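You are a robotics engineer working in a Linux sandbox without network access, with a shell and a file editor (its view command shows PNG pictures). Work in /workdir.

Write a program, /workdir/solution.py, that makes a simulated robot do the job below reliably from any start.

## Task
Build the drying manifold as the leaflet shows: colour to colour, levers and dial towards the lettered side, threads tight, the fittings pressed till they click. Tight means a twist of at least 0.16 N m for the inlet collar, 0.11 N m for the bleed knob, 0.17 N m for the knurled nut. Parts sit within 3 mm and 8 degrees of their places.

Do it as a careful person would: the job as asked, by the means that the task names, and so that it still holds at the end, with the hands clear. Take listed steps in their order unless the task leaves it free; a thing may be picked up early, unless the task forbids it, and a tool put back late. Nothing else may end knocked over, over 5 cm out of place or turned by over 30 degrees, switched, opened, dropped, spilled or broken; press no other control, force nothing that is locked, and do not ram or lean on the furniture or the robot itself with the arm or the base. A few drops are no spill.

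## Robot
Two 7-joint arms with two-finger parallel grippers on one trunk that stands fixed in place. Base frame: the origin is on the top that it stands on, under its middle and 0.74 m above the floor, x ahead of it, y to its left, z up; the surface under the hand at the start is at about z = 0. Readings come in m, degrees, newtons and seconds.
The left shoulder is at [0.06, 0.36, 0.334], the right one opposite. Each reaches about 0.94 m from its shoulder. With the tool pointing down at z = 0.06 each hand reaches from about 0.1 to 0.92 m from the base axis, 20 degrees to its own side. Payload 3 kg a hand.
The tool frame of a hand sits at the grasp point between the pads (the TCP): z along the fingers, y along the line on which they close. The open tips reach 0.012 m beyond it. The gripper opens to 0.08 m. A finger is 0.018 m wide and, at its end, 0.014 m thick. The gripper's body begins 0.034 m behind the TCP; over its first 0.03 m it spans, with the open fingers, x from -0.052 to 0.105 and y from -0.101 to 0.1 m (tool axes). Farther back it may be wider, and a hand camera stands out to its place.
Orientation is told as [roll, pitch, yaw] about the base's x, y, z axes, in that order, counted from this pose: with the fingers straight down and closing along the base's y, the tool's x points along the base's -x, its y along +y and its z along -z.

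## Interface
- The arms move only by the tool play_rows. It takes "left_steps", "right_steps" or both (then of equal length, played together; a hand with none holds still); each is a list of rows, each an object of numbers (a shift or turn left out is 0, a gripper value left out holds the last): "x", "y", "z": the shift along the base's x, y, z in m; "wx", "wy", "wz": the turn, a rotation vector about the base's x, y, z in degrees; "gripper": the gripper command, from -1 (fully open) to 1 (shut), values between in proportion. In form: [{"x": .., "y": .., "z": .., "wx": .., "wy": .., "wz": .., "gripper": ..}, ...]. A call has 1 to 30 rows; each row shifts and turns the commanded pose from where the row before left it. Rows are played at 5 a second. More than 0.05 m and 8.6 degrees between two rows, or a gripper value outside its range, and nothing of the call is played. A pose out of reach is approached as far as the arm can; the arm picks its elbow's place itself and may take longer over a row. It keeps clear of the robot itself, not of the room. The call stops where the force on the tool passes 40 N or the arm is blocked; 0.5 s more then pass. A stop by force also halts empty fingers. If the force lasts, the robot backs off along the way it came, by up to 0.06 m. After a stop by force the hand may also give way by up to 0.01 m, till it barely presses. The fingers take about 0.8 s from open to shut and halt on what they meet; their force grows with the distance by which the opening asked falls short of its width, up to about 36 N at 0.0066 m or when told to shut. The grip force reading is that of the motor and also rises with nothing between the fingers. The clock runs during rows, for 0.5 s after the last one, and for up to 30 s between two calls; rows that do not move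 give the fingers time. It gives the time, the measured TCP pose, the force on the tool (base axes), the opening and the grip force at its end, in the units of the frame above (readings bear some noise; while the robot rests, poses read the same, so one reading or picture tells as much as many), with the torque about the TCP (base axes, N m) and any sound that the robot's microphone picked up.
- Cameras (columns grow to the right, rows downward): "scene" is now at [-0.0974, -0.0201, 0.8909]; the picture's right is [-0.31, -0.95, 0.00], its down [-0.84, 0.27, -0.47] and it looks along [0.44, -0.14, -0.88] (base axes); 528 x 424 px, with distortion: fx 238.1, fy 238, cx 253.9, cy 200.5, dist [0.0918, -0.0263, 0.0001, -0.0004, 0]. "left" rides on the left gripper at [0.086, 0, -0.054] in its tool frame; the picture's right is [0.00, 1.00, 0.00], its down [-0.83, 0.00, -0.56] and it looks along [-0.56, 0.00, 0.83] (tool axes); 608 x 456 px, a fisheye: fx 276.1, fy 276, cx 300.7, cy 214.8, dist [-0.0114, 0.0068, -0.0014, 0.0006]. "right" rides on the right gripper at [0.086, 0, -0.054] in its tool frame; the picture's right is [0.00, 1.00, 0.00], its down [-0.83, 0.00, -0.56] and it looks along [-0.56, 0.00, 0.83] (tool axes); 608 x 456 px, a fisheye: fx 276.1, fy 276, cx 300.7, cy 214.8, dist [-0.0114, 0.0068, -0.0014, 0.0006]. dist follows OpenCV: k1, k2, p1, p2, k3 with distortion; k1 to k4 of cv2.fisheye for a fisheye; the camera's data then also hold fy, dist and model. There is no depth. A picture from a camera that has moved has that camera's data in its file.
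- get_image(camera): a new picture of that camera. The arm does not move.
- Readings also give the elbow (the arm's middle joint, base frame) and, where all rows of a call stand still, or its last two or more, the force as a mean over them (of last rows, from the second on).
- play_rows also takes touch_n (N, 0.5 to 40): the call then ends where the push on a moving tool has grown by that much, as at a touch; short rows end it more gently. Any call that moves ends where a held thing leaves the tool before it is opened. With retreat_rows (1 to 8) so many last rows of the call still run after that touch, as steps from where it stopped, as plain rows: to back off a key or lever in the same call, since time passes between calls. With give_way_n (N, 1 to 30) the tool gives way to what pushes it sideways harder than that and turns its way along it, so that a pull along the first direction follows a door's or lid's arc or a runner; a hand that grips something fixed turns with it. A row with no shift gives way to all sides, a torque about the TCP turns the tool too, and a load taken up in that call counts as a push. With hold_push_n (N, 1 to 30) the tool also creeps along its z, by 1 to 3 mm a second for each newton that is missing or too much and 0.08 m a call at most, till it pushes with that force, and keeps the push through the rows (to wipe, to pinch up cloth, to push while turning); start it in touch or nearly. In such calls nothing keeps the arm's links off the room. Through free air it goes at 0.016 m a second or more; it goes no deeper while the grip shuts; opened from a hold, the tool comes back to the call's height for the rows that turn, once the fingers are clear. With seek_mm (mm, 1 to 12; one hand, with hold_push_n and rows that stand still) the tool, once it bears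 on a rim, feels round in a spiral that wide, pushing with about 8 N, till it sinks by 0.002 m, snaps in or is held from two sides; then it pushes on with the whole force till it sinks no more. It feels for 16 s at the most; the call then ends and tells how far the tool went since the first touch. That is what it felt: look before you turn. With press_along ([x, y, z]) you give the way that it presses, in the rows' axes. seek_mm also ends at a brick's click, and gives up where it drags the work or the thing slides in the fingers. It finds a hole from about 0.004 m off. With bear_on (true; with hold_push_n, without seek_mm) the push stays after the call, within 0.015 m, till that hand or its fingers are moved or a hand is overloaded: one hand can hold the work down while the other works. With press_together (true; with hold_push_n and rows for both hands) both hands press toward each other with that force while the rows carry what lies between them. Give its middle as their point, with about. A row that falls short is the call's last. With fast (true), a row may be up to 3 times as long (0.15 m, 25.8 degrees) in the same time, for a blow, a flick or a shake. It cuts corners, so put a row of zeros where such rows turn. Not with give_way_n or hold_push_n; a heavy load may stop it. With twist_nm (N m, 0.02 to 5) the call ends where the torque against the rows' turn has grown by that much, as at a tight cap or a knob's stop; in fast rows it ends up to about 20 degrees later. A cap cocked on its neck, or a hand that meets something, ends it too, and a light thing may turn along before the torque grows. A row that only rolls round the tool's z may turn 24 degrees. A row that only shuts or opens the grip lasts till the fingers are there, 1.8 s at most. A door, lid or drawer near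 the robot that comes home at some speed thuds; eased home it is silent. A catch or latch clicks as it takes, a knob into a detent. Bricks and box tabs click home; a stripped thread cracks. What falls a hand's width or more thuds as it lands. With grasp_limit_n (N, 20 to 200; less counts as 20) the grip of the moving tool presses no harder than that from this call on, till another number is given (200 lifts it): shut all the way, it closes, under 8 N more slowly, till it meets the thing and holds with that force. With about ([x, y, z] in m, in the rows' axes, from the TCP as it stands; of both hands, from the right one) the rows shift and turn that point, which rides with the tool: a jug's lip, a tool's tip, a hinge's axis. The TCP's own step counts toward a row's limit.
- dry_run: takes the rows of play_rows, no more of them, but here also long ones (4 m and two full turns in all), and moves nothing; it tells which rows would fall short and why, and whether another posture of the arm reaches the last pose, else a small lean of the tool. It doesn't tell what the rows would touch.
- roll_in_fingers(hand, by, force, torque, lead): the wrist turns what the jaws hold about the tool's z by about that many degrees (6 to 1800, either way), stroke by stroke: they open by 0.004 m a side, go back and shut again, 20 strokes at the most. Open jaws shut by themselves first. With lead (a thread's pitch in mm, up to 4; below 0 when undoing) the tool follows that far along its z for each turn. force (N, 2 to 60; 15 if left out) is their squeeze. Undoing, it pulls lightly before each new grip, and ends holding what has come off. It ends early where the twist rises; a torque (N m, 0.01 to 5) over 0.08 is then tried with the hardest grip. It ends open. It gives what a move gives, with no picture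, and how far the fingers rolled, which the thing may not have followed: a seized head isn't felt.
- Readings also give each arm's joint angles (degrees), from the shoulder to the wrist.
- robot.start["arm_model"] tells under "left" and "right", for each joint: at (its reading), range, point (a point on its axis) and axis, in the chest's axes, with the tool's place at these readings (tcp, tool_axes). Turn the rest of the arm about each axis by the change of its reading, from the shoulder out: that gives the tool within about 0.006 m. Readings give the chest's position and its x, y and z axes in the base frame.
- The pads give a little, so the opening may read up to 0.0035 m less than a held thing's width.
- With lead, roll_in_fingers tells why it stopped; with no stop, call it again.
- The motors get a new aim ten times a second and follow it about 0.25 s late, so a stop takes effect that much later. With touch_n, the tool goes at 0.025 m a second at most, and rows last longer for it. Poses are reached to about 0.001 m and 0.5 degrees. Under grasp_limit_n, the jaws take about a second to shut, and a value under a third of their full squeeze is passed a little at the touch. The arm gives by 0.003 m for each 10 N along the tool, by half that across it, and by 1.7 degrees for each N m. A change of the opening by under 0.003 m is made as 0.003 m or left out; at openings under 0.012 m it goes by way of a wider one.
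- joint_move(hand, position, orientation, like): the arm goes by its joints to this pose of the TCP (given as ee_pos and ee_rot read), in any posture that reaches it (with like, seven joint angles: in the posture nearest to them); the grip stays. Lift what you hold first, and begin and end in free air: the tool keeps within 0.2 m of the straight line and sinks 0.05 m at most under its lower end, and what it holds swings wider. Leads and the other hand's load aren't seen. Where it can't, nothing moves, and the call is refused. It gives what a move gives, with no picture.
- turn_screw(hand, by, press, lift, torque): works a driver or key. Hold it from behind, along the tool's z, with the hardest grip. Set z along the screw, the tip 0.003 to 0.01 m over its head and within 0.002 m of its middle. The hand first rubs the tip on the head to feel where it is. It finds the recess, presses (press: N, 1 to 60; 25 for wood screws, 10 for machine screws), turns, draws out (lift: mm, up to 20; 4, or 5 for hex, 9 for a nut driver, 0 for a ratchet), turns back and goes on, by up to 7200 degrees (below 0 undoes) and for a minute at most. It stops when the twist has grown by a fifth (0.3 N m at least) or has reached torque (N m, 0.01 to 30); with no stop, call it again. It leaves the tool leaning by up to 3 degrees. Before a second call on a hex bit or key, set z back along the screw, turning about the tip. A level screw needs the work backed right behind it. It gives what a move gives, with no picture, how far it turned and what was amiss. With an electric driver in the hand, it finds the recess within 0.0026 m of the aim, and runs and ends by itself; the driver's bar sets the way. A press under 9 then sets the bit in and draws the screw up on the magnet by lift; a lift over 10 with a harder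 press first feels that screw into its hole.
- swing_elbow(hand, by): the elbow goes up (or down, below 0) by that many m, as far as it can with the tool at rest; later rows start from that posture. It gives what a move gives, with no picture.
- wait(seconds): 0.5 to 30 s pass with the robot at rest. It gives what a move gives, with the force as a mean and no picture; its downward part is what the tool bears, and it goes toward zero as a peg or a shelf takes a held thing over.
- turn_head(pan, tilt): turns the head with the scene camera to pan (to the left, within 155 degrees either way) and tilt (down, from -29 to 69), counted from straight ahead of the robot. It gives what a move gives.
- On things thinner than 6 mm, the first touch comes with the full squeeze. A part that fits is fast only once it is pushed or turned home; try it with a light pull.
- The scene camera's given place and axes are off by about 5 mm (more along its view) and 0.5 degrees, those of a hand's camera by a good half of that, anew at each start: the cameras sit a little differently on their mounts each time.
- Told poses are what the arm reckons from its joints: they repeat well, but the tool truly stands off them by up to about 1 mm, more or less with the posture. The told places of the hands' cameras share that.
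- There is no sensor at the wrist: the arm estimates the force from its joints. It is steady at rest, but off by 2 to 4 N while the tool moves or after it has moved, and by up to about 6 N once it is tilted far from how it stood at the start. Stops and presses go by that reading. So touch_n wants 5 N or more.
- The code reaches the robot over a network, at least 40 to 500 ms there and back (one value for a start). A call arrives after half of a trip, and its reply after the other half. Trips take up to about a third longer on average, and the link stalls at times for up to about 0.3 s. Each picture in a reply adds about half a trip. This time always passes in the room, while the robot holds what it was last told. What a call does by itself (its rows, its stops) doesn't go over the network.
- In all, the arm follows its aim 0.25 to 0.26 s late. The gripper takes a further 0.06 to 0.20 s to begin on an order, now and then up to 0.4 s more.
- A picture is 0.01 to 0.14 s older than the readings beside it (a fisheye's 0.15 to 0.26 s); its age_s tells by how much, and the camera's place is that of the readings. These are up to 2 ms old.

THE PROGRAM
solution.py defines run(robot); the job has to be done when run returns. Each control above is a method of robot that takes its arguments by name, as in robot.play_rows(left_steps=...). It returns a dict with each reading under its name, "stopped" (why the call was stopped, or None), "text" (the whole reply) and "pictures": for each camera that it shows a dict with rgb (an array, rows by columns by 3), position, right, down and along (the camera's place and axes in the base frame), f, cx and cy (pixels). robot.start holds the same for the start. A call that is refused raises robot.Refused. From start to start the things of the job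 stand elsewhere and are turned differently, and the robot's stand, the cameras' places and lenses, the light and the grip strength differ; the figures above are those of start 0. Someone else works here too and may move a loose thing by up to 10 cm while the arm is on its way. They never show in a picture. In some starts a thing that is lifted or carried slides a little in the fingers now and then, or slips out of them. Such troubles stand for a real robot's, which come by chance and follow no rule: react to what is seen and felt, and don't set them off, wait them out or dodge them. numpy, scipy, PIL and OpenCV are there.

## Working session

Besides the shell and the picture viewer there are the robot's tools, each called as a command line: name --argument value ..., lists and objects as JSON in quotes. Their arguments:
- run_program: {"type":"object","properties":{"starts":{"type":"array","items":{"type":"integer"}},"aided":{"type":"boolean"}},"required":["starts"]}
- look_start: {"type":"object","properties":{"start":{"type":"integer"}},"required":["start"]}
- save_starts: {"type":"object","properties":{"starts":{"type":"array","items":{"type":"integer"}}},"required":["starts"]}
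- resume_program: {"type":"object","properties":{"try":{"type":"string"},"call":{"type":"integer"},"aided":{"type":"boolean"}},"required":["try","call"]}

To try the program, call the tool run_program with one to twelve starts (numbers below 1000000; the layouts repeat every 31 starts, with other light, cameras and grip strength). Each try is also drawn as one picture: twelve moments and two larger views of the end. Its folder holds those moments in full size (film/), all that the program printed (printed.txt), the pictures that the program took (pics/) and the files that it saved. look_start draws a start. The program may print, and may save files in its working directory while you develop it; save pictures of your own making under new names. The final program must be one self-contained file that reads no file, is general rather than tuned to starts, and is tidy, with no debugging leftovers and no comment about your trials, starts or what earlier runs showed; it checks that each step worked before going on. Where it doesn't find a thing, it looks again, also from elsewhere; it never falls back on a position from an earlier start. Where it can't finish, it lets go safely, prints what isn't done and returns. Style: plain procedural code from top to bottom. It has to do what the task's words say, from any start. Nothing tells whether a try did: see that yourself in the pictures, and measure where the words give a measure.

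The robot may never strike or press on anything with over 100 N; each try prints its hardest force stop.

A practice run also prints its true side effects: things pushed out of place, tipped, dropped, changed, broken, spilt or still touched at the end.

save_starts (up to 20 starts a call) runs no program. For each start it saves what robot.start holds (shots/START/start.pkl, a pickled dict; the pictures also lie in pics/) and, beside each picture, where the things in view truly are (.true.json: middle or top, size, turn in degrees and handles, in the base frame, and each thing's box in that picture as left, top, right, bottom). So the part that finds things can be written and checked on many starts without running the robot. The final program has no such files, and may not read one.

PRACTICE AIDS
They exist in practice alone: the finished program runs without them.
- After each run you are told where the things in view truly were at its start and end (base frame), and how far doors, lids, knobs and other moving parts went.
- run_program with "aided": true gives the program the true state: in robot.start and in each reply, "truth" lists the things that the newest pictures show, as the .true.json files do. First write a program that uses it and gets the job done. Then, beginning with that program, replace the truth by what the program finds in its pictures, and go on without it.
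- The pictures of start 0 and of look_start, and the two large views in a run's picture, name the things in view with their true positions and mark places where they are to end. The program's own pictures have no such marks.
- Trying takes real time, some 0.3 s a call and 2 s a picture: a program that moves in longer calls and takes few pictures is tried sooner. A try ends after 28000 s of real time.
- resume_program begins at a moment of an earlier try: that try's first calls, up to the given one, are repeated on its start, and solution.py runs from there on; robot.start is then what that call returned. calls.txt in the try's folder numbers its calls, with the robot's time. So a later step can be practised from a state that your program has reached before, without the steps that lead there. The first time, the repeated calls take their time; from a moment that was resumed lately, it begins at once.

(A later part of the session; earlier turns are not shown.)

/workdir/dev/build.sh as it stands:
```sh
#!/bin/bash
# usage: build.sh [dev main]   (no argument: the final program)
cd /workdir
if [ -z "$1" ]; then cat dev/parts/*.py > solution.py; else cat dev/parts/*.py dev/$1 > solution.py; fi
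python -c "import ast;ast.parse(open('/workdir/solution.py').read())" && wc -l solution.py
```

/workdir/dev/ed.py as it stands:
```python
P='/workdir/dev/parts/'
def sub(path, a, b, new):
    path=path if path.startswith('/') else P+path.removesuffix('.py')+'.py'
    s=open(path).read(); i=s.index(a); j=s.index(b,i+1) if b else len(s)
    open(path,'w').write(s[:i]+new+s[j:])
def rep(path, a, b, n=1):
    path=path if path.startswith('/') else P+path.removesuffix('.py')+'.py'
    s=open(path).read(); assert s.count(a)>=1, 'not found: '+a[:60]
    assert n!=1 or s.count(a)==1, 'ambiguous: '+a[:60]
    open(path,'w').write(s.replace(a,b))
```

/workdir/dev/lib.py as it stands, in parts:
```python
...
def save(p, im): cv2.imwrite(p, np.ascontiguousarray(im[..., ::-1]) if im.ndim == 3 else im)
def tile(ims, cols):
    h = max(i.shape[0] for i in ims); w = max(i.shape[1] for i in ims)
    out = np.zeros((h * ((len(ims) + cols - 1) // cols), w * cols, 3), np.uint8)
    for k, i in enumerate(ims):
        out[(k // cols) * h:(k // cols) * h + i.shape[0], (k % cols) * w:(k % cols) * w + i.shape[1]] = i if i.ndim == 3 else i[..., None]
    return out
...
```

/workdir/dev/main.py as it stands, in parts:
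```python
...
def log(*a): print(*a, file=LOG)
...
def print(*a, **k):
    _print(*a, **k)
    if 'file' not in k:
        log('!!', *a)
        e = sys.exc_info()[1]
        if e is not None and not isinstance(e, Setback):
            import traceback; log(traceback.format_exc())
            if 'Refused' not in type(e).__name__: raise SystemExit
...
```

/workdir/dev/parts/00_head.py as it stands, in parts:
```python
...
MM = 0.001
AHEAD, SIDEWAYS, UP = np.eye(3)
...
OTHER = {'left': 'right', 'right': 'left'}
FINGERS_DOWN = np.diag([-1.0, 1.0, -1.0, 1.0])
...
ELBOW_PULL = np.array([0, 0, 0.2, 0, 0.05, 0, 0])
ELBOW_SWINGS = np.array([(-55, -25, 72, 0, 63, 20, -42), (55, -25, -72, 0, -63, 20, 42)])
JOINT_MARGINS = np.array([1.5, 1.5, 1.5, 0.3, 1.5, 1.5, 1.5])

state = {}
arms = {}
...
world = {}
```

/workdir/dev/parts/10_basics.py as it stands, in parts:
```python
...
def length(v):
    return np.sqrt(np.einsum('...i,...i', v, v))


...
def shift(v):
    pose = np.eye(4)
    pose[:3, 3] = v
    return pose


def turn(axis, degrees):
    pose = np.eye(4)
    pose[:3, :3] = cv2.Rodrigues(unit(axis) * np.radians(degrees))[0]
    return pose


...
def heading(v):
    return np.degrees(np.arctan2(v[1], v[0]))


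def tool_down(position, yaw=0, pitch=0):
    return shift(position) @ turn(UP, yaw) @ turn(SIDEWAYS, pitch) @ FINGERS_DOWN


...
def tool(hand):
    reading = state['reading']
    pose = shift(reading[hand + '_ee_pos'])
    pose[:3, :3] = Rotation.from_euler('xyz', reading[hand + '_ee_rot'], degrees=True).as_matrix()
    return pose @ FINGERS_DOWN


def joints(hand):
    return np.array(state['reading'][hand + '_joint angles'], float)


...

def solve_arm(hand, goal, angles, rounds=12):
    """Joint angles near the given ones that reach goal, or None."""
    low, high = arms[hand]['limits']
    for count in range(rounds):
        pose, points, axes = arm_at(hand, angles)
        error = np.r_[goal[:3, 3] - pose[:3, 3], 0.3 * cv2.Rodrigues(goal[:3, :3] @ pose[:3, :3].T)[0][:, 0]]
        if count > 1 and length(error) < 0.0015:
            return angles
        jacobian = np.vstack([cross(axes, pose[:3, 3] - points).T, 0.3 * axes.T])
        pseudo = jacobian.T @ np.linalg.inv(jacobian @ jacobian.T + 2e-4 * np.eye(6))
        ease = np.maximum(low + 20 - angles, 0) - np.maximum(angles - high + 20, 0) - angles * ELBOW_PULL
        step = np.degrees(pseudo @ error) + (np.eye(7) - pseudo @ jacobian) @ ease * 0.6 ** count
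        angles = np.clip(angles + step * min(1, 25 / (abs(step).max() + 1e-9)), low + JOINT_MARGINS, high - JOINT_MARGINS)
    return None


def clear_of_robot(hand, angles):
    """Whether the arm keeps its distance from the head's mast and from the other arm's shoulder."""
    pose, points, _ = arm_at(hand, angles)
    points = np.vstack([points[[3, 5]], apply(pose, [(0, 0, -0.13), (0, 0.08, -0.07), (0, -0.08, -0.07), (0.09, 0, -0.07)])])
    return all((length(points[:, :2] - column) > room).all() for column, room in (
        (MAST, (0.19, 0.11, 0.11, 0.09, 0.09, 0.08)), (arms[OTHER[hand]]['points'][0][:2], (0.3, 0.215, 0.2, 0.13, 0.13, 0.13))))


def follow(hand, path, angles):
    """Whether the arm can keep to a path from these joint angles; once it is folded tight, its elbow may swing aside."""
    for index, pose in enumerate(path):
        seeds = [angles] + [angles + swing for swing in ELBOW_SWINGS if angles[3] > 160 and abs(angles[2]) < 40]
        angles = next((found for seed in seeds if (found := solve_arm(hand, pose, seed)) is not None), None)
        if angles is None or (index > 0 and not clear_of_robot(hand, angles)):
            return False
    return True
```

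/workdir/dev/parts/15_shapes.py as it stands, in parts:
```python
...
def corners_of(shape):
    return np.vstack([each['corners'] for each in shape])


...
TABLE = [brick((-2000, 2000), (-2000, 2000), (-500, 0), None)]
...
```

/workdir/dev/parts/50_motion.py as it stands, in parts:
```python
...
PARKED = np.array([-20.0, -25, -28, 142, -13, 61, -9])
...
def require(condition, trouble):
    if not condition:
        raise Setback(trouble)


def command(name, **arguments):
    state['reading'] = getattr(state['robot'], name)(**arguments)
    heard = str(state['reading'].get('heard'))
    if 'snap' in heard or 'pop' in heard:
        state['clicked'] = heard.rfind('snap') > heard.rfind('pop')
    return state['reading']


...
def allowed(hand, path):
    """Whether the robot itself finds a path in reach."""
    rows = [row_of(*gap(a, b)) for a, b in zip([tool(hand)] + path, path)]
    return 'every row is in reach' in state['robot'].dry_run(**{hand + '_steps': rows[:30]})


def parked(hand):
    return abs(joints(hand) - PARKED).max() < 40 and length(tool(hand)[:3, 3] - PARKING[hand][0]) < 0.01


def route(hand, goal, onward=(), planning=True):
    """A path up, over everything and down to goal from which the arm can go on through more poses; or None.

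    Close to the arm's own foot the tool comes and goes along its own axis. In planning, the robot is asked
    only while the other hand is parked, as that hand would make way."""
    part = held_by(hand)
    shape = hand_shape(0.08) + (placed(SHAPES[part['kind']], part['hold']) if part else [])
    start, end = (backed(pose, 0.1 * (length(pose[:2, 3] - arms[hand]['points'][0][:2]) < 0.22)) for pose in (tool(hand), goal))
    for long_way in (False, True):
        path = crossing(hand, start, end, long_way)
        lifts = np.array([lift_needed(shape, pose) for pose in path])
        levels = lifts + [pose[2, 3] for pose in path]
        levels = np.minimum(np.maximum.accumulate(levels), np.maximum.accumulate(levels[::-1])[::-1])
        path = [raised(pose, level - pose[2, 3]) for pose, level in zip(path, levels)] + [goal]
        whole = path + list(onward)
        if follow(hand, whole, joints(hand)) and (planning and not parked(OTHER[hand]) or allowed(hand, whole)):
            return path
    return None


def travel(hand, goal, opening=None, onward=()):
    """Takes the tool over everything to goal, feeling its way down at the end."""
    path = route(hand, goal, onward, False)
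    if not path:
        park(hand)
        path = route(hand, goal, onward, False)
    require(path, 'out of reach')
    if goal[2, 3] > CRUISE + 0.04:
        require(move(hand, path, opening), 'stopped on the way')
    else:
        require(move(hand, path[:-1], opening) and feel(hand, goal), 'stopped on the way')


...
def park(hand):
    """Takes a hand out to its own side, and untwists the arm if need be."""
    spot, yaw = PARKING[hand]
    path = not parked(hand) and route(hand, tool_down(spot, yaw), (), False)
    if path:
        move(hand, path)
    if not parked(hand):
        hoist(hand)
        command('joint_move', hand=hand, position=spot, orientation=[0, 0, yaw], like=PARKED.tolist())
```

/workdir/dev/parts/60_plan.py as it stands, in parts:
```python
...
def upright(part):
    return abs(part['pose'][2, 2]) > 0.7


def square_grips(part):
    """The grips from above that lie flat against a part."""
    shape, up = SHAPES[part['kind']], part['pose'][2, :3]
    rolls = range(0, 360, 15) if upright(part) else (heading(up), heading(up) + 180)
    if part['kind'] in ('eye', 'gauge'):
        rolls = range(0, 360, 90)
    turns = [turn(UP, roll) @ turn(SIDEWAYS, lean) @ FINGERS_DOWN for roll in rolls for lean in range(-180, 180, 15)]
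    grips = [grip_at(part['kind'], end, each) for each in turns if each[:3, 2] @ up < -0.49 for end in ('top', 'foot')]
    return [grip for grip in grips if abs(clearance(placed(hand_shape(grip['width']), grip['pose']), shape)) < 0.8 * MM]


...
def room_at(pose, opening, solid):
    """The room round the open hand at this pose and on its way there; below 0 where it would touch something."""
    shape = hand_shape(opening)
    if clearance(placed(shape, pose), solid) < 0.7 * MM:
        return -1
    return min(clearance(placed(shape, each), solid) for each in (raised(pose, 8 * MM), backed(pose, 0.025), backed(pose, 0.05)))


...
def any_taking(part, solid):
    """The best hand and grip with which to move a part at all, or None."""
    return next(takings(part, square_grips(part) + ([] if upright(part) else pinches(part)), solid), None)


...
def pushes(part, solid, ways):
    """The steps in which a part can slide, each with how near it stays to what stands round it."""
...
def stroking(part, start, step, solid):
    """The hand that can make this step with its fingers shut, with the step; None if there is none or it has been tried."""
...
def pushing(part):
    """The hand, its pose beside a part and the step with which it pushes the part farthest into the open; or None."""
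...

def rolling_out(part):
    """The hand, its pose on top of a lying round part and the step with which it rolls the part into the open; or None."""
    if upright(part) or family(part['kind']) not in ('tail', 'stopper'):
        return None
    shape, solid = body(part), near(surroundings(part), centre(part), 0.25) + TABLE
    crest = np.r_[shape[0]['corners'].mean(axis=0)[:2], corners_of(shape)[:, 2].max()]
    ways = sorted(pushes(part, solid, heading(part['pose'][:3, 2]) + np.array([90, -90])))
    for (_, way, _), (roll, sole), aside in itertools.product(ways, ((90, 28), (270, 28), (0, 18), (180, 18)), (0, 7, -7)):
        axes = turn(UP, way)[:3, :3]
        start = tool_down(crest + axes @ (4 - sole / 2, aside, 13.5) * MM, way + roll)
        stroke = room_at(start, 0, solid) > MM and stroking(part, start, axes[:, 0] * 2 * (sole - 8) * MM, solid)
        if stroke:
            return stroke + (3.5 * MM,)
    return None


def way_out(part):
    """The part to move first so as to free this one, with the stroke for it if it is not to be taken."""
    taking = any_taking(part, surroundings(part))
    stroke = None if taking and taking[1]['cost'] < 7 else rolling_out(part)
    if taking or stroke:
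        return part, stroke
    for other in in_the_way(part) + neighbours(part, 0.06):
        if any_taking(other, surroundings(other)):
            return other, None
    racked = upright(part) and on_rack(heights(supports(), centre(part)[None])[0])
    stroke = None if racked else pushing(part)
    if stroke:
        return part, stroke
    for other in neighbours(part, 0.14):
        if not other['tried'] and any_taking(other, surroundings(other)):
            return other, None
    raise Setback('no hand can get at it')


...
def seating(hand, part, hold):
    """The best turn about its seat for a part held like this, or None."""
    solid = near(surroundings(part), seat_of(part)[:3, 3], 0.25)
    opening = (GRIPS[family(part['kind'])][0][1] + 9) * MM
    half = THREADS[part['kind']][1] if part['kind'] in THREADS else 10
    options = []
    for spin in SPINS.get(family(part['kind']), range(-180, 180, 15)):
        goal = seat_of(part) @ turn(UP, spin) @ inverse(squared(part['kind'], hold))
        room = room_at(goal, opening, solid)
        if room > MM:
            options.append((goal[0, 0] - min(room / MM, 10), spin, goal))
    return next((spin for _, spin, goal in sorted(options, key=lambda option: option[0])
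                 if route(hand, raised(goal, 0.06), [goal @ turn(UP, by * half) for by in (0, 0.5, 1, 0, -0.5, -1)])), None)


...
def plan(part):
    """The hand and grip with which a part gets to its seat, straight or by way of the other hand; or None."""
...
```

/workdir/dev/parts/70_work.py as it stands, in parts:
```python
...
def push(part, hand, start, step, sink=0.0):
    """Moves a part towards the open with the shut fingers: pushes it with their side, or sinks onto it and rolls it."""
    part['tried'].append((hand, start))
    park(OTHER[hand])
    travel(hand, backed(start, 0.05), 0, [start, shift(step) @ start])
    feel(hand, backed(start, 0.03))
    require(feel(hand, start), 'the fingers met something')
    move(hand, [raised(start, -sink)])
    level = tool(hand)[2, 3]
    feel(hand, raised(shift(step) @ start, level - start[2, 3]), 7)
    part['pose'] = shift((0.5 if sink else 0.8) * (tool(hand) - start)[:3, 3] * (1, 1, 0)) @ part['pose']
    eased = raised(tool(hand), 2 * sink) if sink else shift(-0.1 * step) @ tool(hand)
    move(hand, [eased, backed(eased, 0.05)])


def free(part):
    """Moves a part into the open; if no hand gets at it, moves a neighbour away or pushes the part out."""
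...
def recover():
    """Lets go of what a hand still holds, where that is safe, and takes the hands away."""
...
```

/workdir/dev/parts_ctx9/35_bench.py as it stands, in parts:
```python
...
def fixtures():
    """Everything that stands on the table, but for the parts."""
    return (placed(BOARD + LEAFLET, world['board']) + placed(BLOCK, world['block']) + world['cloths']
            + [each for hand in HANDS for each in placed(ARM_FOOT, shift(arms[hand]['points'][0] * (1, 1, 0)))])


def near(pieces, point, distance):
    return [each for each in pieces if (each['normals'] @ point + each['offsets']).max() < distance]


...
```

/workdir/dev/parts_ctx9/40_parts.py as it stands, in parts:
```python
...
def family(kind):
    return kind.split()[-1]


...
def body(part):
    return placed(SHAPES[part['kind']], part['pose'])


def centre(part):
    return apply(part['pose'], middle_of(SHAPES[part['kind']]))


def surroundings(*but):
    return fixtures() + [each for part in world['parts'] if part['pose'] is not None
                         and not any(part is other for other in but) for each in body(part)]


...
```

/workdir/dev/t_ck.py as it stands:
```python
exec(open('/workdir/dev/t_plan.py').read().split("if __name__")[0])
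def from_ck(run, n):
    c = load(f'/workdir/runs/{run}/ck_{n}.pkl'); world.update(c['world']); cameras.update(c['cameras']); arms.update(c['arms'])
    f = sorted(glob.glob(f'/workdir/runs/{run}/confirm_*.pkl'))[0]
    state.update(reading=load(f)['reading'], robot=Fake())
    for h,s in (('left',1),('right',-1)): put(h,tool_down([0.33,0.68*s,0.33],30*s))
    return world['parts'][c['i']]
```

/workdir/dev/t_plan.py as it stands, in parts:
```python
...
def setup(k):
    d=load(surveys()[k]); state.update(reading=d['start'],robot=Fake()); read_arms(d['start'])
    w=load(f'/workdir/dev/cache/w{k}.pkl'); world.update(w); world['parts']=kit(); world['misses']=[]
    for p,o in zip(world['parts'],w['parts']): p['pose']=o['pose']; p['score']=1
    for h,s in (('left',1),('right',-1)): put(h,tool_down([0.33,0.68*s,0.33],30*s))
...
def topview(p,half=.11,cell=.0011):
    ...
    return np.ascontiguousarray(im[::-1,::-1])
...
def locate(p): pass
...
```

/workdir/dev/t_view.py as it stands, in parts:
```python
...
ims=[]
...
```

run_program --starts '[29,27]' --aided true

```text
start 29: the program ran to its end; ended at 45 s after 27 calls; force stops 0; side effects: none; picture: runs/030_start29/film.png
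truly, at the start (base frame, m): manifold block middle [0.39, -0.176, 0.04], turned -93.0 degrees; pleated filter middle [0.446, 0.018, 0.03], turned -91.0 degrees; hanging eye middle [0.258, -0.18, 0.037], turned -90.0 degrees; inlet collar middle [0.473, 0.105, 0.034], turned -90.0 degrees; knurled nut middle [0.253, -0.033, 0.019], turned 131.0 degrees; knurled nut middle [0.193, -0.2, 0.019], turned -163.0 degrees; bleed knob middle [0.338, -0.474, 0.026], turned -90.0 degrees; pressure gauge middle [0.448, -0.475, 0.018], turned 56.0 degrees; blanking stopper middle [0.297, 0.067, 0.019], turned -88.0 degrees; blanking stopper middle [0.495, -0.084, 0.019], turned 152.0 degrees; red valve middle [0.273, -0.076, 0.017], turned 60.0 degrees; blue valve middle [0.551, 0.064, 0.008], turned -24.0 degrees; yellow valve middle [0.247, 0.085, 0.017], turned -19.0 degrees; green valve middle [0.389, 0.006, 0.036], turned -90.0 degrees; red hose tail middle [0.439, -0.375, 0.017], turned -180.0 degrees; blue hose tail middle [0.464, -0.43, 0.017], turned 62.0 degrees
truly, at the end (base frame, m): manifold block middle [0.39, -0.176, 0.04], turned -93.0 degrees; pleated filter middle [0.446, 0.018, 0.03], turned -91.0 degrees; hanging eye middle [0.258, -0.18, 0.037], turned -90.0 degrees; inlet collar middle [0.473, 0.105, 0.034], turned -90.0 degrees; knurled nut middle [0.253, -0.033, 0.019], turned 131.0 degrees; knurled nut middle [0.193, -0.2, 0.019], turned -163.0 degrees; bleed knob middle [0.338, -0.474, 0.026], turned -90.0 degrees; pressure gauge middle [0.448, -0.475, 0.018], turned 56.0 degrees; blanking stopper middle [0.297, 0.067, 0.019], turned -88.0 degrees; blanking stopper middle [0.495, -0.084, 0.019], turned 152.0 degrees; red valve middle [0.273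, -0.076, 0.017], turned 60.0 degrees; blue valve middle [0.551, 0.064, 0.008], turned -24.0 degrees; yellow valve middle [0.247, 0.085, 0.017], turned -19.0 degrees; green valve middle [0.389, 0.006, 0.036], turned -90.0 degrees; red hose tail middle [0.439, -0.375, 0.017], turned -180.0 degrees; blue hose tail middle [0.464, -0.43, 0.017], turned 62.0 degrees

start 27: the program ran to its end; ended at 100 s after 56 calls; force stops 0; side effects: mf hanger is still touched; picture: runs/030_start27/film.png
truly, at the start (base frame, m): manifold block middle [0.405, -0.18, 0.04], turned -90.0 degrees; pleated filter middle [0.478, 0.025, 0.03], turned -90.0 degrees; hanging eye middle [0.2, -0.452, 0.037], turned -133.0 degrees; inlet collar middle [0.473, 0.105, 0.034], turned -90.0 degrees; knurled nut middle [0.142, -0.267, 0.01], turned 35.0 degrees; knurled nut middle [0.233, -0.273, 0.019], turned -173.0 degrees; bleed knob middle [0.439, -0.477, 0.022], turned -92.0 degrees; pressure gauge middle [0.483, -0.409, 0.018], turned -18.0 degrees; blanking stopper middle [0.292, 0.108, 0.019], turned -144.0 degrees; blanking stopper middle [0.425, 0.053, 0.019], turned 170.0 degrees; red valve middle [0.229, 0.086, 0.017], turned 85.0 degrees; blue valve middle [0.389, 0.11, 0.036], turned -90.0 degrees; yellow valve middle [0.265, -0.04, 0.017], turned -170.0 degrees; green valve middle [0.54, 0.088, 0.014], turned 71.0 degrees; red hose tail middle [0.446, -0.367, 0.017], turned 166.0 degrees; blue hose tail middle [0.338, -0.37, 0.035], turned -90.0 degrees
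truly, at the end (base frame, m): manifold block middle [0.405, -0.18, 0.04], turned -90.0 degrees; pleated filter middle [0.478, 0.025, 0.03], turned -90.0 degrees; hanging eye middle [0.331, -0.68, 0.334], turned 60.0 degrees; inlet collar middle [0.473, 0.105, 0.034], turned -90.0 degrees; knurled nut middle [0.142, -0.267, 0.01], turned 35.0 degrees; knurled nut middle [0.233, -0.273, 0.019], turned -173.0 degrees; bleed knob middle [0.439, -0.477, 0.022], turned -92.0 degrees; pressure gauge middle [0.483, -0.409, 0.018], turned -18.0 degrees; blanking stopper middle [0.292, 0.108, 0.019], turned -144.0 degrees; blanking stopper middle [0.425, 0.053, 0.019], turned 170.0 degrees; red valve middle [0.229, 0.086, 0.017], turned 85.0 degrees; blue valve middle [0.389, 0.11, 0.036], turned -90.0 degrees; yellow valve middle [0.265, -0.04, 0.017], turned -170.0 degrees; green valve middle [0.54, 0.088, 0.014], turned 71.0 degrees; red hose tail middle [0.446, -0.367, 0.017], turned 166.0 degrees; blue hose tail middle [0.338, -0.37, 0.035], turned -90.0 degrees
```

```bash
cd /workdir && cut -c1-420 runs/030_start29/log.txt; cut -c1-330 runs/030_start27/log.txt
```

```text
layout 29
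  move r True {} [ 370.6 -423.6  154.7] goal [ 369.2 -423.3  155.3] [  21.  -24.  -41.  170.  -30.   32. -171.] 
  move r True {} [ 338.1 -423.8  159.4] goal [ 338.3 -423.3  159.4] [ -4. -19.  -9. 166.  -8.  48.  -5.] 
 confirm green tail pic2 n2 0.66 at [ 337.7 -423.    35. ] tilt 0
 take green tail right top w12 o26 cost 0.0 lean 0
  move r True {} [ 337.7 -422.8  147.1] goal [ 337.7 -423.   147. ] [ 27. -34. -54. 174. -48.  38.   4.] 
  move r True {'touch_n': 6} [ 337.3 -422.7  101.7] goal [ 337.7 -423.   102. ] [ 34. -17. -62. 174. -47.  21.   2.] 
  move r True {'touch_n': 6} [ 338.4 -422.8   87.2] goal [ 337.8 -422.6   87. ] [ 40. -11. -67. 174. -42.  14.  -0.] 
   #23 SHORT r p[ 338.1 -423.1   74.6] q[ 54.  -5. -78. 174. -34.   9.  -6.] ['right hand out of reach, approached as far as the arm can: row 1 (row 1: joint 4 at its end (1 is at the shoulder); short by 0.022 m and 0.0 degrees)']
  move r False {'touch_n': 6} [ 338.1 -423.1   74.6] goal [ 337.8 -422.6   52. ] [ 54.  -5. -78. 174. -34.   9.  -6.] t: 39.4 | left_ee_pos: [0.3304, 0.6796, 0.3306] | left_ee_rot: [0.2, -0.1, 29.8] | left_ft_force: [1.4, 0.2, 1.0] | left_moment: [0.03, 0.18, -0.08] | left_width: 0.08 | left_grasp_force: 0.0 | left_joint angles: [-10.8, -27.8, -36.0, 141.7, -18.2, 62.4, -5.2] | left_elbow: [-0.036, 0.3909, 0.6453] | 
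   #24 SHORT r p[ 338.  -423.2   74.6] q[ 54.  -5. -78. 174. -34.   9.  -6.] ['right hand out of reach, approached as far as the arm can: row 1 (row 1: joint 4 at its end (1 is at the shoulder); short by 0.023 m and 0.0 degrees)']
  move r False {'touch_n': 6} [ 338.  -423.2   74.6] goal [ 337.8 -422.6   52. ] [ 54.  -5. -78. 174. -34.   9.  -6.] t: 40.4 | left_ee_pos: [0.3305, 0.6795, 0.3306] | left_ee_rot: [0.2, -0.1, 29.8] | left_ft_force: [1.3, 0.0, 0.9] | left_moment: [0.04, 0.18, -0.09] | left_width: 0.08 | left_grasp_force: 0.1 | left_joint angles: [-10.8, -27.8, -36.0, 141.7, -18.2, 62.4, -5.1] | left_elbow: [-0.036, 0.3909, 0.6453] | 
setback the fingers met something
   #25 swing_elbow r {'hand': 'right', 'by': -0.1} {'right hand out of reach, approached as far as the arm can': 'row 1'} p[ 338.  -423.2   74.6] f[-0.1, 3.1, 1.0] m0.23 w25.7
swung [ 54.  -5. -78. 174. -34.   9.  -6.] [0.1179, -0.418, 0.6501]
  move r True {} [ 330.1 -679.3  329.4] goal [ 330. -680.  330.] [ 11. -39. -54. 140. -33.  69.   8.] 
cpu 3
== end call 27 t 45 real 19
layout 27
  move r True {} [ 227.2 -469.1  157.7] goal [ 227.1 -468.7  157.9] [-28. -24.  -5. 171.  -4.  64.   1.] 
  move r True {} [ 331.8 -452.7  146.7] goal [ 331.2 -452.3  148.2] [  -2.   -7.  -13.  156.  -10.   61. -187.] 
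 confirm eye pic2 n2 0.79 at [ 198.7 -452.3   37.9] tilt 1 err [-1.3 -0.3  0.9] true tilt 0 yaw 137 true 137.0
== free 2 eye call 15 t 22 real 10
 take eye right foot w38 o52 cost 2.5 lean 30
  move r True {} [ 254.6 -504.6  164. ] goal [ 253.5 -505.1  163.4] [-28. -17. -12. 163.  -0.  64.   5.] 
  move r True {'touch_n': 6} [ 216.  -469.8   77.6] goal [ 216.9 -469.9   77.3] [-26.  -6. -12. 172.   3.  43.   3.] 
  move r True {'touch_n': 6} [ 212.5 -465.1   63.8] goal [ 211.8 -464.8   64.4] [-25.  -2. -12. 173.   4.  40.   2.] 
  move r True {'touch_n': 6} [ 199.1 -452.5   34.2] goal [ 199.  -452.5   34.2] [  7.   8. -37. 174.  21.  33.  -9.] 
  move r True {'touch_n': 6} [ 199.2 -452.5   34.5] goal [ 199.  -452.5   34.2] [ 22.   9. -50. 174.  27.  33. -13.] 
  taken pic3 w37.7
  move r True {} [ 198.8 -452.5   74.2] goal [ 199.2 -452.5   74.4] [ 77.  27. -96. 174.  46.  54. -26.] 
  put down eye w37.7
  move r True {} [ 235.  -487.6  160.8] goal [ 235.2 -487.6  160.8] [  85.   42. -114.  165.   36.   76.  -26.] 
  move r True {'touch_n': 6} [ 199.2 -452.2   74.9] goal [ 199.1 -452.6   74.4] [ 77.  28. -96. 174.  46.  54. -26.] 
  move r True {'touch_n': 6} [ 199.1 -452.6   38.9] goal [ 199.1 -452.6   39.4] [ 52.  23. -70. 172.  50.  44. -28.] 
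   #31 play_rows r  {'stopped': "stopped in row 3 (right hand): the force on the tool changed by as much as was asked; the commanded pose now lies on the row's line, as far along as the tool got", 'stopped in row 3 (right hand)': "the force on the tool changed by as much as was asked; the commanded pose now lies on the row's lin
  release rise -39.3
  move r True {} [ 217.1 -470.1   78. ] goal [ 217.  -469.8   77.7] [ 71.  25. -94. 170.  40.  53. -24.] 
  move r True {} [ 331.  -452.2  148.3] goal [ 331.4 -452.3  148.2] [ 85.  77. -92. 151.  55.  92. 116.] 
  move r True {} [ 227.2 -468.8  158.7] goal [ 227.3 -468.7  157.9] [  98.   40. -120.  169.   31.   72.  -28.] 
 confirm eye pic5 n2 0.77 at [ 197.9 -453.1   37.9] tilt 0 err [-1.1 -0.1  0.9] true tilt 0 yaw 137 true 137.0
== free 2 eye call 41 t 70 real 38
 take eye right foot w38 o52 cost 3.5 lean 30
  move r True {} [ 252.8 -506.2  163.2] goal [ 252.9 -505.3  163.6] [ 106.   20. -142.  162.   15.   66. -188.] 
  move r True {'touch_n': 6} [ 216.7 -470.2   76.8] goal [ 216.2 -470.5   77.3] [ 101.    7. -135.  172.   13.   44. -184.] 
  move r True {'touch_n': 6} [ 210.4 -464.6   65. ] goal [ 210.6 -464.7   64.4] [ 100.    4. -134.  173.   11.   40. -181.] 
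  move r True {'touch_n': 6} [ 197.7 -452.    33.7] goal [ 197.9 -452.3   34.2] [  34.   14.  -58.  173.   37.   36. -199.] 
  move r True {'touch_n': 6} [ 197.7 -451.9   33.7] goal [ 197.9 -452.3   34.2] [  34.   14.  -58.  173.   37.   36. -199.] 
  taken pic6 w37.7
  move r True {} [ 198.  -452.6   74.3] goal [ 197.8 -451.9   73.7] [  76.   27.  -96.  174.   46.   54. -206.] 
  put down eye w37.7
  move r True {} [ 331.3 -679.6  330.1] goal [ 330. -680.  330.] [  46.   71. -117.  136.   58.   93.  -66.] 
   joints before [  46.   71. -117.  136.   58.   93.  -66.] [ 331.3 -679.6  330.1]
setback it found no way there; nothing moved
   #55 swing_elbow r {'hand': 'right', 'by': 0.3} {'right hand out of reach, approached as far as the arm can': 'row 1'} p[ 330.6 -679.6  330.2] f[-1.6, 0.2, -0.9] m-0.04 w37.7
swung [  96.   26. -149.  142.   15.   62.  -32.] [0.0939, -0.28, 0.649] t: 100.1
left_ee_pos: [0.3301, 0.6811, 0.3297]
left_ee_rot: [0.1, 0.0, 29.8]
left_ft_force: [0.4, -1.5, 0.2]
left_moment: [0.1, 0.16, -0.05]
left_width: 0.0799
left_grasp_force: 0.0
left_joint angles:
cpu 7
== end call 55 t 100 real 56
```

```bash
cd /workdir && export OMP_NUM_THREADS=1 OPENBLAS_NUM_THREADS=1 && cat > dev/t_tmp.py <<'EOF'
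exec(open('/workdir/dev/t_plan.py').read().split("if __name__")[0])
setup(6); print(arms['right']['limits'], arms['right']['points'][0])
for m in (1.5,0.3,0.0):
  JOINT_MARGINS[3]=m
  for z in (0.05,0.078,0.11,0.14,0.17,0.2):
    q=solve_arm('right',tool_down([0.42,-0.4,z],0),PARKED,30); last=None
    for x in np.arange(0.42,0.25,-0.002):
        q2=solve_arm('right',tool_down([x,-0.4,z],0),q)
        if q2 is None: break
        q=q2; last=x
    print(m,z,round(last,3),round(np.hypot(last-0.06,0.04),3),q.round())
EOF
python dev/t_tmp.py; grep -n "joint_move\|SHORT" runs/029_start137/log.txt runs/029_start152/log.txt | cut -c1-120 | wc -l; python dev/lg.py 029_start137 | grep -A14 "mount 12" | cut -c1-200
```

```text
[[-164.  -99. -164.    6. -164.  -33. -209.]
 [ 164.   99.  164.  174.  164.  179.  119.]] [ 0.06 -0.36  0.33]
1.5 0.05 0.352 0.295 [ -6.   6.  -1. 172.   3.   1. -10.]
1.5 0.078 0.362 0.305 [ -7.  -1.  -0. 172.  -0.   9.  -8.]
1.5 0.11 0.366 0.309 [ -7. -10.  -0. 172.  -0.  17.  -7.]
1.5 0.14 0.366 0.309 [ -7. -17.  -0. 172.  -0.  25.  -7.]
1.5 0.17 0.362 0.305 [ -7. -25.  -0. 172.  -0.  33.  -7.]
1.5 0.2 0.354 0.297 [ -8. -33.  -0. 172.  -0.  41.  -8.]
0.3 0.05 0.346 0.289 [ -7.   6.  -0. 174.   3.   1. -10.]
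0.3 0.078 0.354 0.297 [ -8.  -2.  -0. 174.  -0.   8.  -8.]
0.3 0.11 0.358 0.301 [ -7. -11.  -0. 174.  -0.  17.  -8.]
0.3 0.14 0.36 0.303 [ -7. -19.  -0. 174.  -0.  25.  -7.]
0.3 0.17 0.356 0.299 [ -8. -27.  -0. 174.  -0.  33.  -8.]
0.3 0.2 0.346 0.289 [ -8. -35.  -0. 174.  -0.  42.  -8.]
0.0 0.05 0.344 0.287 [ -7.   6.  -0. 174.   3.   0. -10.]
0.0 0.078 0.352 0.295 [ -8.  -2.  -0. 174.  -0.   8.  -8.]
0.0 0.11 0.358 0.301 [ -7. -11.  -0. 174.  -0.  17.  -8.]
0.0 0.14 0.358 0.301 [ -7. -19.  -0. 174.  -0.  25.  -8.]
0.0 0.17 0.354 0.297 [ -8. -27.  -0. 174.  -0.  33.  -8.]
0.0 0.2 0.344 0.287 [ -8. -36.  -0. 174.  -0.  42.  -8.]
20
== mount 12 green valve call 1164 t 2477 real 2604
 confirm green valve pic115 n2 0.65 at [541.6 26.9 8.5] tilt 90 err [-0.4 -1.1 0.5] tt 90
 take green valve left foot w12 o26 cost 1.3 lean 0
 taken pic116 w10.6
 regard after pic118 0.43 at [383.8 -16.5 231.9] tilt 49 err [-0.2 1.5 -0.1] tt 45
 handed w19.4
 regard after pic119 0.45 at [359.8 -399.7 128.8] tilt 0 err [0.8 0.3 -1.2] tt 1 yaw -176 true -175.0
 #1210 r row 6: touch p[362.2 -400.6 87.6] f[-1.8, -1.3, 1.9] w19.4
 #1211 r hp7 p[362.2 -400.7 86.1] f[-0.7, -3.5, 5.6] w19.4
 entered rise 8.7
 #1212 r hp26, give_way_n: 4 heard: snap p[362.4 -400.9 76.] f[-5.4, -0.9, 30.0] w19.4
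 #1213 r hp4, give_way_n: 4 p[362.2 -400.9 76.] f[-2.4, -4.0, 2.1] w19.4
 release rise -1.4
 inspect pic120 0.48 rise -1.3 at [358.5 -400.3 58.1] tilt 0 err [-0.5 0.7 -1.9] tt 0 yaw -177 true -178.0
== mount 13 red tail call 1216 t 2584 real 2672
```

```bash
cd /workdir && export OMP_NUM_THREADS=1 OPENBLAS_NUM_THREADS=1 && python - <<'EOF'
exec(open('/workdir/dev/ed.py').read())
rep('00_head',"""ELBOW_SWINGS = np.array([(-55, -25, 72, 0, 63, 20, -42), (55, -25, -72, 0, -63, 20, 42)])
JOINT_MARGINS = np.array([1.5, 1.5, 1.5, 0.3, 1.5, 1.5, 1.5])
""","""ELBOW_RESERVE = np.array([0, 0, 0, 3.5, 0, 0, 0])
""")
rep('10_basics',"def solve_arm(hand, goal, angles, rounds=12):\n    \"\"\"Joint angles near the given ones that reach goal, or None.\"\"\"\n    low, high = arms[hand]['limits']\n    for count in range(rounds):",
"def solve_arm(hand, goal, angles, tight=False):\n    \"\"\"Joint angles near the given ones that reach goal, or None; tight counts on the robot swinging its folded elbow aside.\"\"\"\n    low, high = arms[hand]['limits']\n    for count in range(12):")
rep('10_basics',"low + JOINT_MARGINS, high - JOINT_MARGINS)","low + 1.5, high - 1.5 + ELBOW_RESERVE * tight)")
sub('10_basics','def follow(',None,'''def follow(hand, path, angles, tight):
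    """Whether the arm can keep to a path from these joint angles."""
    for index, pose in enumerate(path):
        angles = solve_arm(hand, pose, angles, tight)
        if angles is None or (index > 0 and not clear_of_robot(hand, angles)):
            return False
    return True
''')
rep('50_motion',"def route(hand, goal, onward=(), planning=True):","def route(hand, goal, onward=(), now=False, tight=False):")
rep('50_motion','''In planning, the robot is asked
    only while the other hand is parked, as that hand would make way."""''','''For a path that isn't to be
    taken now, the robot is asked only while the other hand is parked, as that hand would make way."""''')
rep('50_motion',"if follow(hand, whole, joints(hand)) and (planning and not parked(OTHER[hand]) or allowed(hand, whole)):",
"if follow(hand, whole, joints(hand), tight or now) and (not (now or parked(OTHER[hand])) or allowed(hand, whole)):")
rep('50_motion',"route(hand, goal, onward, False)","route(hand, goal, onward, now=True)",2)
rep('50_motion',"route(hand, tool_down(spot, yaw), (), False)","route(hand, tool_down(spot, yaw), now=True)")
rep('50_motion',"""        command('joint_move', hand=hand, position=spot, orientation=[0, 0, yaw], like=PARKED.tolist())
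""","""        command('swing_elbow', hand=hand, by=0.3)
        try:
            command('joint_move', hand=hand, position=spot, orientation=[0, 0, yaw], like=PARKED.tolist())
        except state['robot'].Refused:
            require(length(tool(hand)[:3, 3] - spot) < 0.05, 'the arm finds no way to its side')
""")
rep('60_plan',"for by in (0, 0.5, 1, 0, -0.5, -1)])), None)","for by in (0, 0.5, 1, 0, -0.5, -1)], tight=True)), None)")
EOF
python dev/lg.py 029_start149 | sed -n '23,60p' | grep -v "^ #" | cut -c1-170 | head -24; ls runs/029_start149/ck_* | sort -t_ -k3 -n | head -8
```

```text
 taken pic32 w48.8
 put down blue valve w48.8
 release rise -15.7
 confirm green valve pic34 n2 0.69 at [433.2 11.4 17.5] tilt 90 err [0.2 -0.6 0.5] tt 90
== free 12 green valve call 203 t 414 real 905
!! green valve: no hand can get at it
 confirm green valve pic36 n2 0.71 at [433.3 11.3 17.5] tilt 90 err [0.3 -0.7 0.5] tt 90
== free 12 green valve call 218 t 450 real 929
!! green valve: no hand can get at it
 confirm green valve pic38 n2 0.70 at [433.3 11.2 17.5] tilt 90 err [0.3 -0.8 0.5] tt 90
== free 12 green valve call 233 t 486 real 952
!! green valve: no hand can get at it
 confirm green valve pic40 n2 0.67 at [433.2 11.1 17.5] tilt 90 err [0.2 -0.9 0.5] tt 90
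== free 12 green valve call 248 t 522 real 980
!! green valve: no hand can get at it
survey [] t 618 real 1112
 confirm green valve pic59 n2 0.69 at [433. 11.4 17.5] tilt 90 err [-0. -0.6 0.5] tt 90
== free 12 green valve call 315 t 671 real 1135
!! green valve: no hand can get at it
 confirm green valve pic61 n2 0.69 at [433.1 11.2 17.5] tilt 90 err [0.1 -0.8 0.5] tt 90
== free 12 green valve call 330 t 707 real 1156
!! green valve: no hand can get at it
 confirm green valve pic63 n2 0.71 at [433.2 11.2 17.5] tilt 90 err [0.2 -0.8 0.5] tt 90
== free 12 green valve call 345 t 743 real 1178
runs/029_start149/ck_74.pkl
runs/029_start149/ck_113.pkl
runs/029_start149/ck_154.pkl
runs/029_start149/ck_203.pkl
runs/029_start149/ck_218.pkl
runs/029_start149/ck_233.pkl
runs/029_start149/ck_248.pkl
runs/029_start149/ck_315.pkl
```

```bash
cd /workdir && export OMP_NUM_THREADS=1 OPENBLAS_NUM_THREADS=1 && python dev/t_view.py 029_start149/confirm_034 && cat > dev/t_tmp.py <<'EOF'
exec(open('/workdir/dev/t_ck.py').read())
p=from_ck('029_start149',203)
print(p['pose'].round(3), centre(p))
for o in world['parts']:
    if o['pose'] is not None and length(centre(o)-centre(p))<0.15: print(o['kind'],centre(o)*1000)
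print(any_taking(p,surroundings(p)), any_taking(p,fixtures()) is not None)
for c in sorted(pushes(p,near(surroundings(p),centre(p),0.25)+TABLE,range(0,360,15))): print(c)
a=cv2.imread('/tmp/a.png')[...,::-1]; save('/tmp/a.png',tile([a[:,:462],a[:,462:],cv2.resize(topview(p),(462,462),interpolation=0)],3))
EOF
python dev/t_tmp.py
```

```text
[[ 0.92  0.37  0.15  0.43]
 [ 0.14  0.06 -0.99  0.04]
 [-0.38  0.93 -0.    0.02]
 [ 0.    0.    0.    1.  ]] [0.43 0.01 0.02]
stopper [297.67  74.92  18.94]
green valve [433.15  11.39  17.51]
None False
(np.float64(-26.30925804699835), 30, np.float64(0.035))
(np.float64(-24.47922645144263), 15, np.float64(0.035))
(np.float64(-22.817039823246102), 45, np.float64(0.035))
(np.float64(-19.76962749182202), 0, np.float64(0.035))
(np.float64(-18.26977722824744), 60, np.float64(0.035))
(np.float64(-14.627709790571563), 345, np.float64(0.035))
(np.float64(-13.05166647021672), 75, np.float64(0.035))
```

View /tmp/a.png

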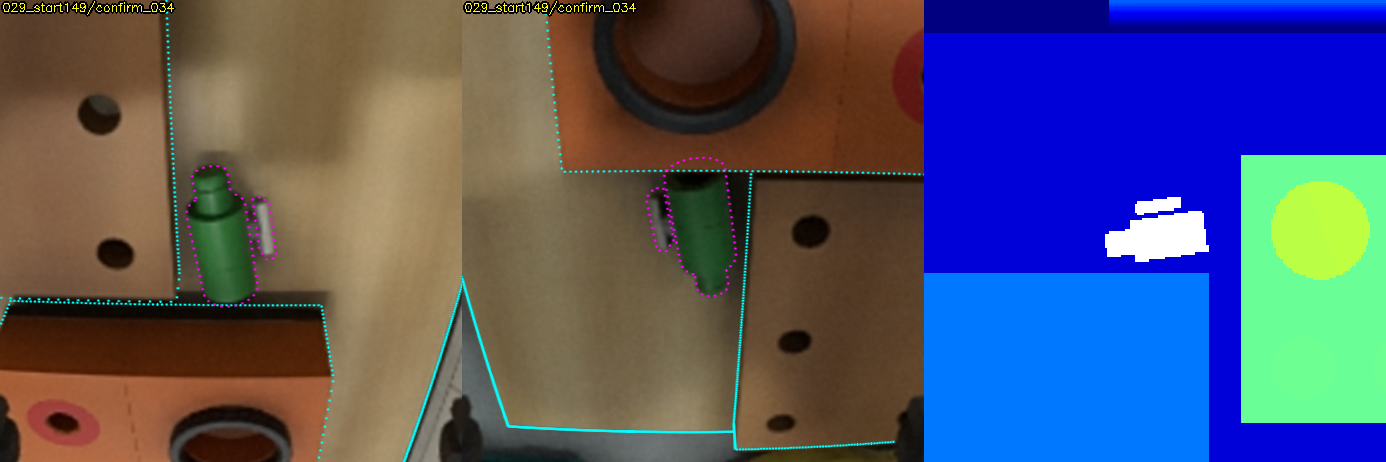

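```bash
cd /workdir && export OMP_NUM_THREADS=1 OPENBLAS_NUM_THREADS=1 && sed -n '30,60p' dev/t_plan.py; python dev/t_plan.py 25 27 2>&1 | cut -c1-500; grep -l "push .* sink" runs/02[3-9]*/log.txt | xargs grep -A4 "^ push" | grep "push\|confirm" | cut -c6-190 | head -40
```

```text
def one(k):
    setup(k); t0=time.time(); out[:]=[f'{k}:']; ims=[]
    def stuck(p): out.append(f'**{name(p)} STUCK**'); ims.append(label(topview(p),f"{k} {name(p)} {centre(p)[:2]}"))
    for p in world['parts']:
        if p['pose'] is None: out.append(f'?{name(p)}'); continue
        try: prepare(p)
        except Setback: stuck(p)
    out.append('|')
    for p in world['parts']:
        if p['pose'] is not None:
            try:
                for _ in range(6):
                    c=plan(p)
                    if c: break
                    free(p)
                require(c,'')
                if c[1]['cost']>5: out.append(f"({name(p)} {c[1]['cost']:.0f})")
            except Setback: stuck(p)
        p.update(pose=seat_of(p),mounted=True,seater='left')
    print(*out,f'{time.time()-t0:.0f}s',flush=True)
    return ims
if __name__=='__main__':
    R=sum(Pool(2).map(one,[int(a) for a in sys.argv[1:]] or list(surveys()),1),[])
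    if R: save('/tmp/a.png',tile(R[:40],6))
27: [sto ra10] [sto la9] [redtai ra7] [yeltai ra8] | [eye rf4] [nut lt1] [kno ra7] [gau rf2] [yelval la3] [gretai rt1] 34s
25: [fil lt0] [sto ra3] [bluval la4] **greval STUCK** | [eye rf2] [nut lt1] [sto ra4] **greval STUCK** [blutai ra3] [yeltai rt0] [gretai rt1] 39s
026_start109/log.txt: push stopper left [430.9  11.3  42.4] step [34.7 19.8  0. ] sink 0.0035 lean 0
026_start109/log.txt- confirm blue tail pic21 n2 0.70 at [ 504.9 -248.9   17.4] tilt 90 err [ 0.9  0.1 -0.6] true tilt 90
026_start109/log.txt: push yellow tail right [ 414.2 -357.    39.4] step [ 35.3 -18.7   0. ] sink 0.0035 lean 0
026_start109/log.txt- confirm yellow tail pic36 n2 0.80 at [ 441.3 -359.9   17.4] tilt 90
026_start109/log.txt: push yellow tail right [ 430.8 -358.2   39.4] step [ 35.3 -18.9   0. ] sink 0.0035 lean 0
026_start109/log.txt- confirm filter pic38 n2 0.60 at [500.2 -39.5  30. ] tilt 0 err [0.2 1.5 0. ] true tilt 0
026_start110/log.txt: push stopper left [519.6 116.   22.5] step [33.8  9.1  0. ] sink 0 lean 0
026_start110/log.txt- confirm blue valve pic21 n2 0.78 at [542.8  66.5  11.6] tilt 90 err [-1.2 -1.5  1.6] true tilt 90
026_start110/log.txt- confirm stopper pic23 n2 0.82 at [572.1 105.4   9.9] tilt 90 err [-0.9 -0.6 -0.1] true tilt 90
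026_start110/log.txt: push blue valve left [507.4  42.5  24.9] step [24.7 24.7  0. ] sink 0 lean 20
026_start110/log.txt- confirm blue valve pic28 n2 0.81 at [557.1  71.4   8.5] tilt 90 err [-0.9 -0.6  0.5] true tilt 90
026_start110/log.txt: push blue valve left [576.1 104.2  15.9] step [-22.7 -13.1   0. ] sink 0 lean 20
026_start110/log.txt- confirm blue valve pic30 n2 0.75 at [552.4  62.3   8.5] tilt 90 err [-0.6 -1.7  0.5] true tilt 90
026_start110/log.txt- confirm collar pic32 n2 0.66 at [472.6 104.5  34. ] tilt 0 err [-0.4 -0.5 -0. ] true tilt 0
026_start110/log.txt: push red tail right [ 410.9 -459.    39.4] step [39.3  7.3  0. ] sink 0.0035 lean 0
026_start110/log.txt- confirm yellow tail pic45 n2 0.72 at [ 422.  -401.4   17.4] tilt 90
026_start110/log.txt- confirm red tail pic47 n2 0.69 at [ 441.2 -457.1   17.4] tilt 90 err [ 0.2 -0.1  0.4] true tilt 90
026_start110/log.txt: push blue valve left [518.6  55.1  24.9] step [30.3 17.5  0. ] sink 0 lean 20
026_start110/log.txt- confirm blue valve pic128 n2 0.78 at [561.8  65.8   9.5] tilt 90 err [-0.2 -1.2  0.5] true tilt 90
026_start110/log.txt: push blue valve left [583.4  90.8  13.5] step [-25.4  -6.8   0. ] sink 0 lean 0
026_start110/log.txt- confirm blue valve pic130 n2 0.72 at [553.8  58.7   8.5] tilt 90 err [-0.2 -1.3  0.5] true tilt 90
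026_start110/log.txt: push blue valve right [520.1  50.2  24.9] step [24.7 24.7  0. ] sink 0 lean 20
026_start110/log.txt- confirm blue valve pic132 n2 0.81 at [574.6  65.8   8.5] tilt 90 err [-0.4 -1.2  0.5] true tilt 90
026_start112/log.txt: push red tail right [ 414.8 -245.2   39.4] step [39.3 -7.5  0. ] sink 0.0035 lean 0
026_start112/log.txt- confirm green tail pic29 n2 0.65 at [ 420.  -187.9   17.4] tilt 90
026_start113/log.txt: push blue tail right [ 414.2 -456.5   39.4] step [ 36.8 -15.7   0. ] sink 0.0035 lean 0
026_start113/log.txt- confirm green tail pic29 n2 0.69 at [ 429.2 -419.9   17.4] tilt 90
026_start113/log.txt- confirm knob pic31 n2 0.79 at [ 439.8 -375.2   22. ] tilt 0 err [-0.2 -0.2  0. ] true tilt 0
026_start116/log.txt: push red tail right [ 421.  -372.9   39.4] step [ 35.7 -18.    0. ] sink 0.0035 lean 0
026_start116/log.txt- confirm filter pic21 n2 0.64 at [477.3  25.1  30. ] tilt 0 err [-0.7  0.1 -0. ] true tilt 0
026_start119/log.txt: push yellow tail right [ 413.9 -478.1   39.4] step [38.8 -9.8  0. ] sink 0.0035 lean 0
026_start119/log.txt- confirm yellow tail pic24 n2 0.80 at [ 432.6 -479.9   17.4] tilt 90
026_start123/log.txt: push stopper right [408.4 -10.4  40.9] step [24.7 24.7  0. ] sink 0 lean 20
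026_start123/log.txt- confirm blue valve pic26 n2 0.80 at [545.1  76.6   8.5] tilt 90 err [-0.9 -0.4  0.5] true tilt 90
026_start123/log.txt: push blue valve left [510.9  52.6  24.9] step [30.3 17.5  0. ] sink 0 lean 20
026_start123/log.txt- confirm red tail pic28 n2 0.68 at [ 427.7 -376.7   17.4] tilt 90 err [-0.3  1.3  0.4] true tilt 90
026_start123/log.txt: push blue tail right [ 417.2 -471.2   39.4] step [39.4 -7.   0. ] sink 0.0035 lean 0
026_start123/log.txt- confirm filter pic61 n2 0.64 at [265.3  -0.2  29.9] tilt 0 err [ 0.3 -0.2 -0.1] true tilt 0
026_start123/log.txt: push blue valve left [527.5  83.8  22.5] step [30.3 17.5  0. ] sink 0 lean 0
026_start123/log.txt- confirm blue valve pic141 n2 0.80 at [586.6  98.    8.5] tilt 90 err [-0.4  0.   0.5] true tilt 90
```

```bash
cd /workdir && export OMP_NUM_THREADS=1 OPENBLAS_NUM_THREADS=1 && python - <<'EOF'
exec(open('/workdir/dev/ed.py').read())
sub('60_plan','def rolling_out(','def way_out(','''def dragging(part):
    """The hand, its pose on top of a lying part and the step with which it rolls or drags the part into the open; or None."""
    shape, solid = body(part), near(surroundings(part), centre(part), 0.25) + TABLE
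    crest = np.r_[shape[0]['corners'].mean(axis=0)[:2], corners_of(shape[:1])[:, 2].max()]
    ways = sorted(pushes(part, solid, heading(part['pose'][:3, 2]) + (np.array([90, -90]) if rolls(part) else np.arange(0, 360, 30))))
    for (_, way, far), (roll, sole), aside in itertools.product(ways, ((90, 28), (270, 28), (0, 18), (180, 18)), (0, 7, -7)):
        axes = turn(UP, way)[:3, :3]
        start = tool_down(crest + axes @ ((4 - sole / 2) * rolls(part), aside, 13.5) * MM, way + roll)
        step = axes[:, 0] * (2 * (sole - 8) * MM if rolls(part) else far)
        stroke = room_at(start, 0, solid + shape[1:]) > MM and stroking(part, start, step, solid)
        if stroke:
            return stroke + (3.5 * MM,)
    return None


''')
rep('60_plan',"def square_grips(part):\n",'''def rolls(part):
    return not upright(part) and family(part['kind']) in ('tail', 'stopper')


def square_grips(part):
''')
rep('60_plan',"""    rolls = range(0, 360, 15) if upright(part) else (heading(up), heading(up) + 180)
    if part['kind'] in ('eye', 'gauge'):
        rolls = range(0, 360, 90)
    turns = [turn(UP, roll) @ turn(SIDEWAYS, lean) @ FINGERS_DOWN for roll in rolls for lean""","""    yaws = range(0, 360, 15) if upright(part) else (heading(up), heading(up) + 180)
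    if part['kind'] in ('eye', 'gauge'):
        yaws = range(0, 360, 90)
    turns = [turn(UP, yaw) @ turn(SIDEWAYS, lean) @ FINGERS_DOWN for yaw in yaws for lean""")
rep('60_plan',"    stroke = None if taking and taking[1]['cost'] < 7 else rolling_out(part)\n","    stroke = dragging(part) if rolls(part) and not (taking and taking[1]['cost'] < 7) else None\n")
rep('60_plan',"    stroke = None if racked else pushing(part)\n","    stroke = None if racked else pushing(part) or (None if upright(part) else dragging(part))\n")
rep('70_work',"shift((0.5 if sink else 0.8) * (tool","shift((0.5 if sink and rolls(part) else 0.8) * (tool")
rep('70_work',"or sinks onto it and rolls it.","or sinks onto it and drags it.")
EOF
python dev/t_plan.py 25 2>&1 | cut -c1-500
cat > dev/exp_body.py <<'EOF'
def go(k, P, robot):
    def attempt(p):
        for _ in range(4):
            try:
                locate(p)
                if plan(p): log('plan ok'); break
                free(p)
            except Setback as e:
                log('setback', e); recover()
    if k == 25: attempt(P[12])
    if k == 27: attempt(P[2])
    if k == 29: attempt(P[16])
    recover()
go(k, P, robot)
EOF
dev/build.sh exp1.py
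```

```text
25: [fil lt0] <roll greval> [greval la11] | [eye rf2] [nut lt1] [sto ra4] [sto ra7] [bluval la4] [blutai ra3] [yeltai rt0] [gretai rt1] 34s
1900 solution.py
```

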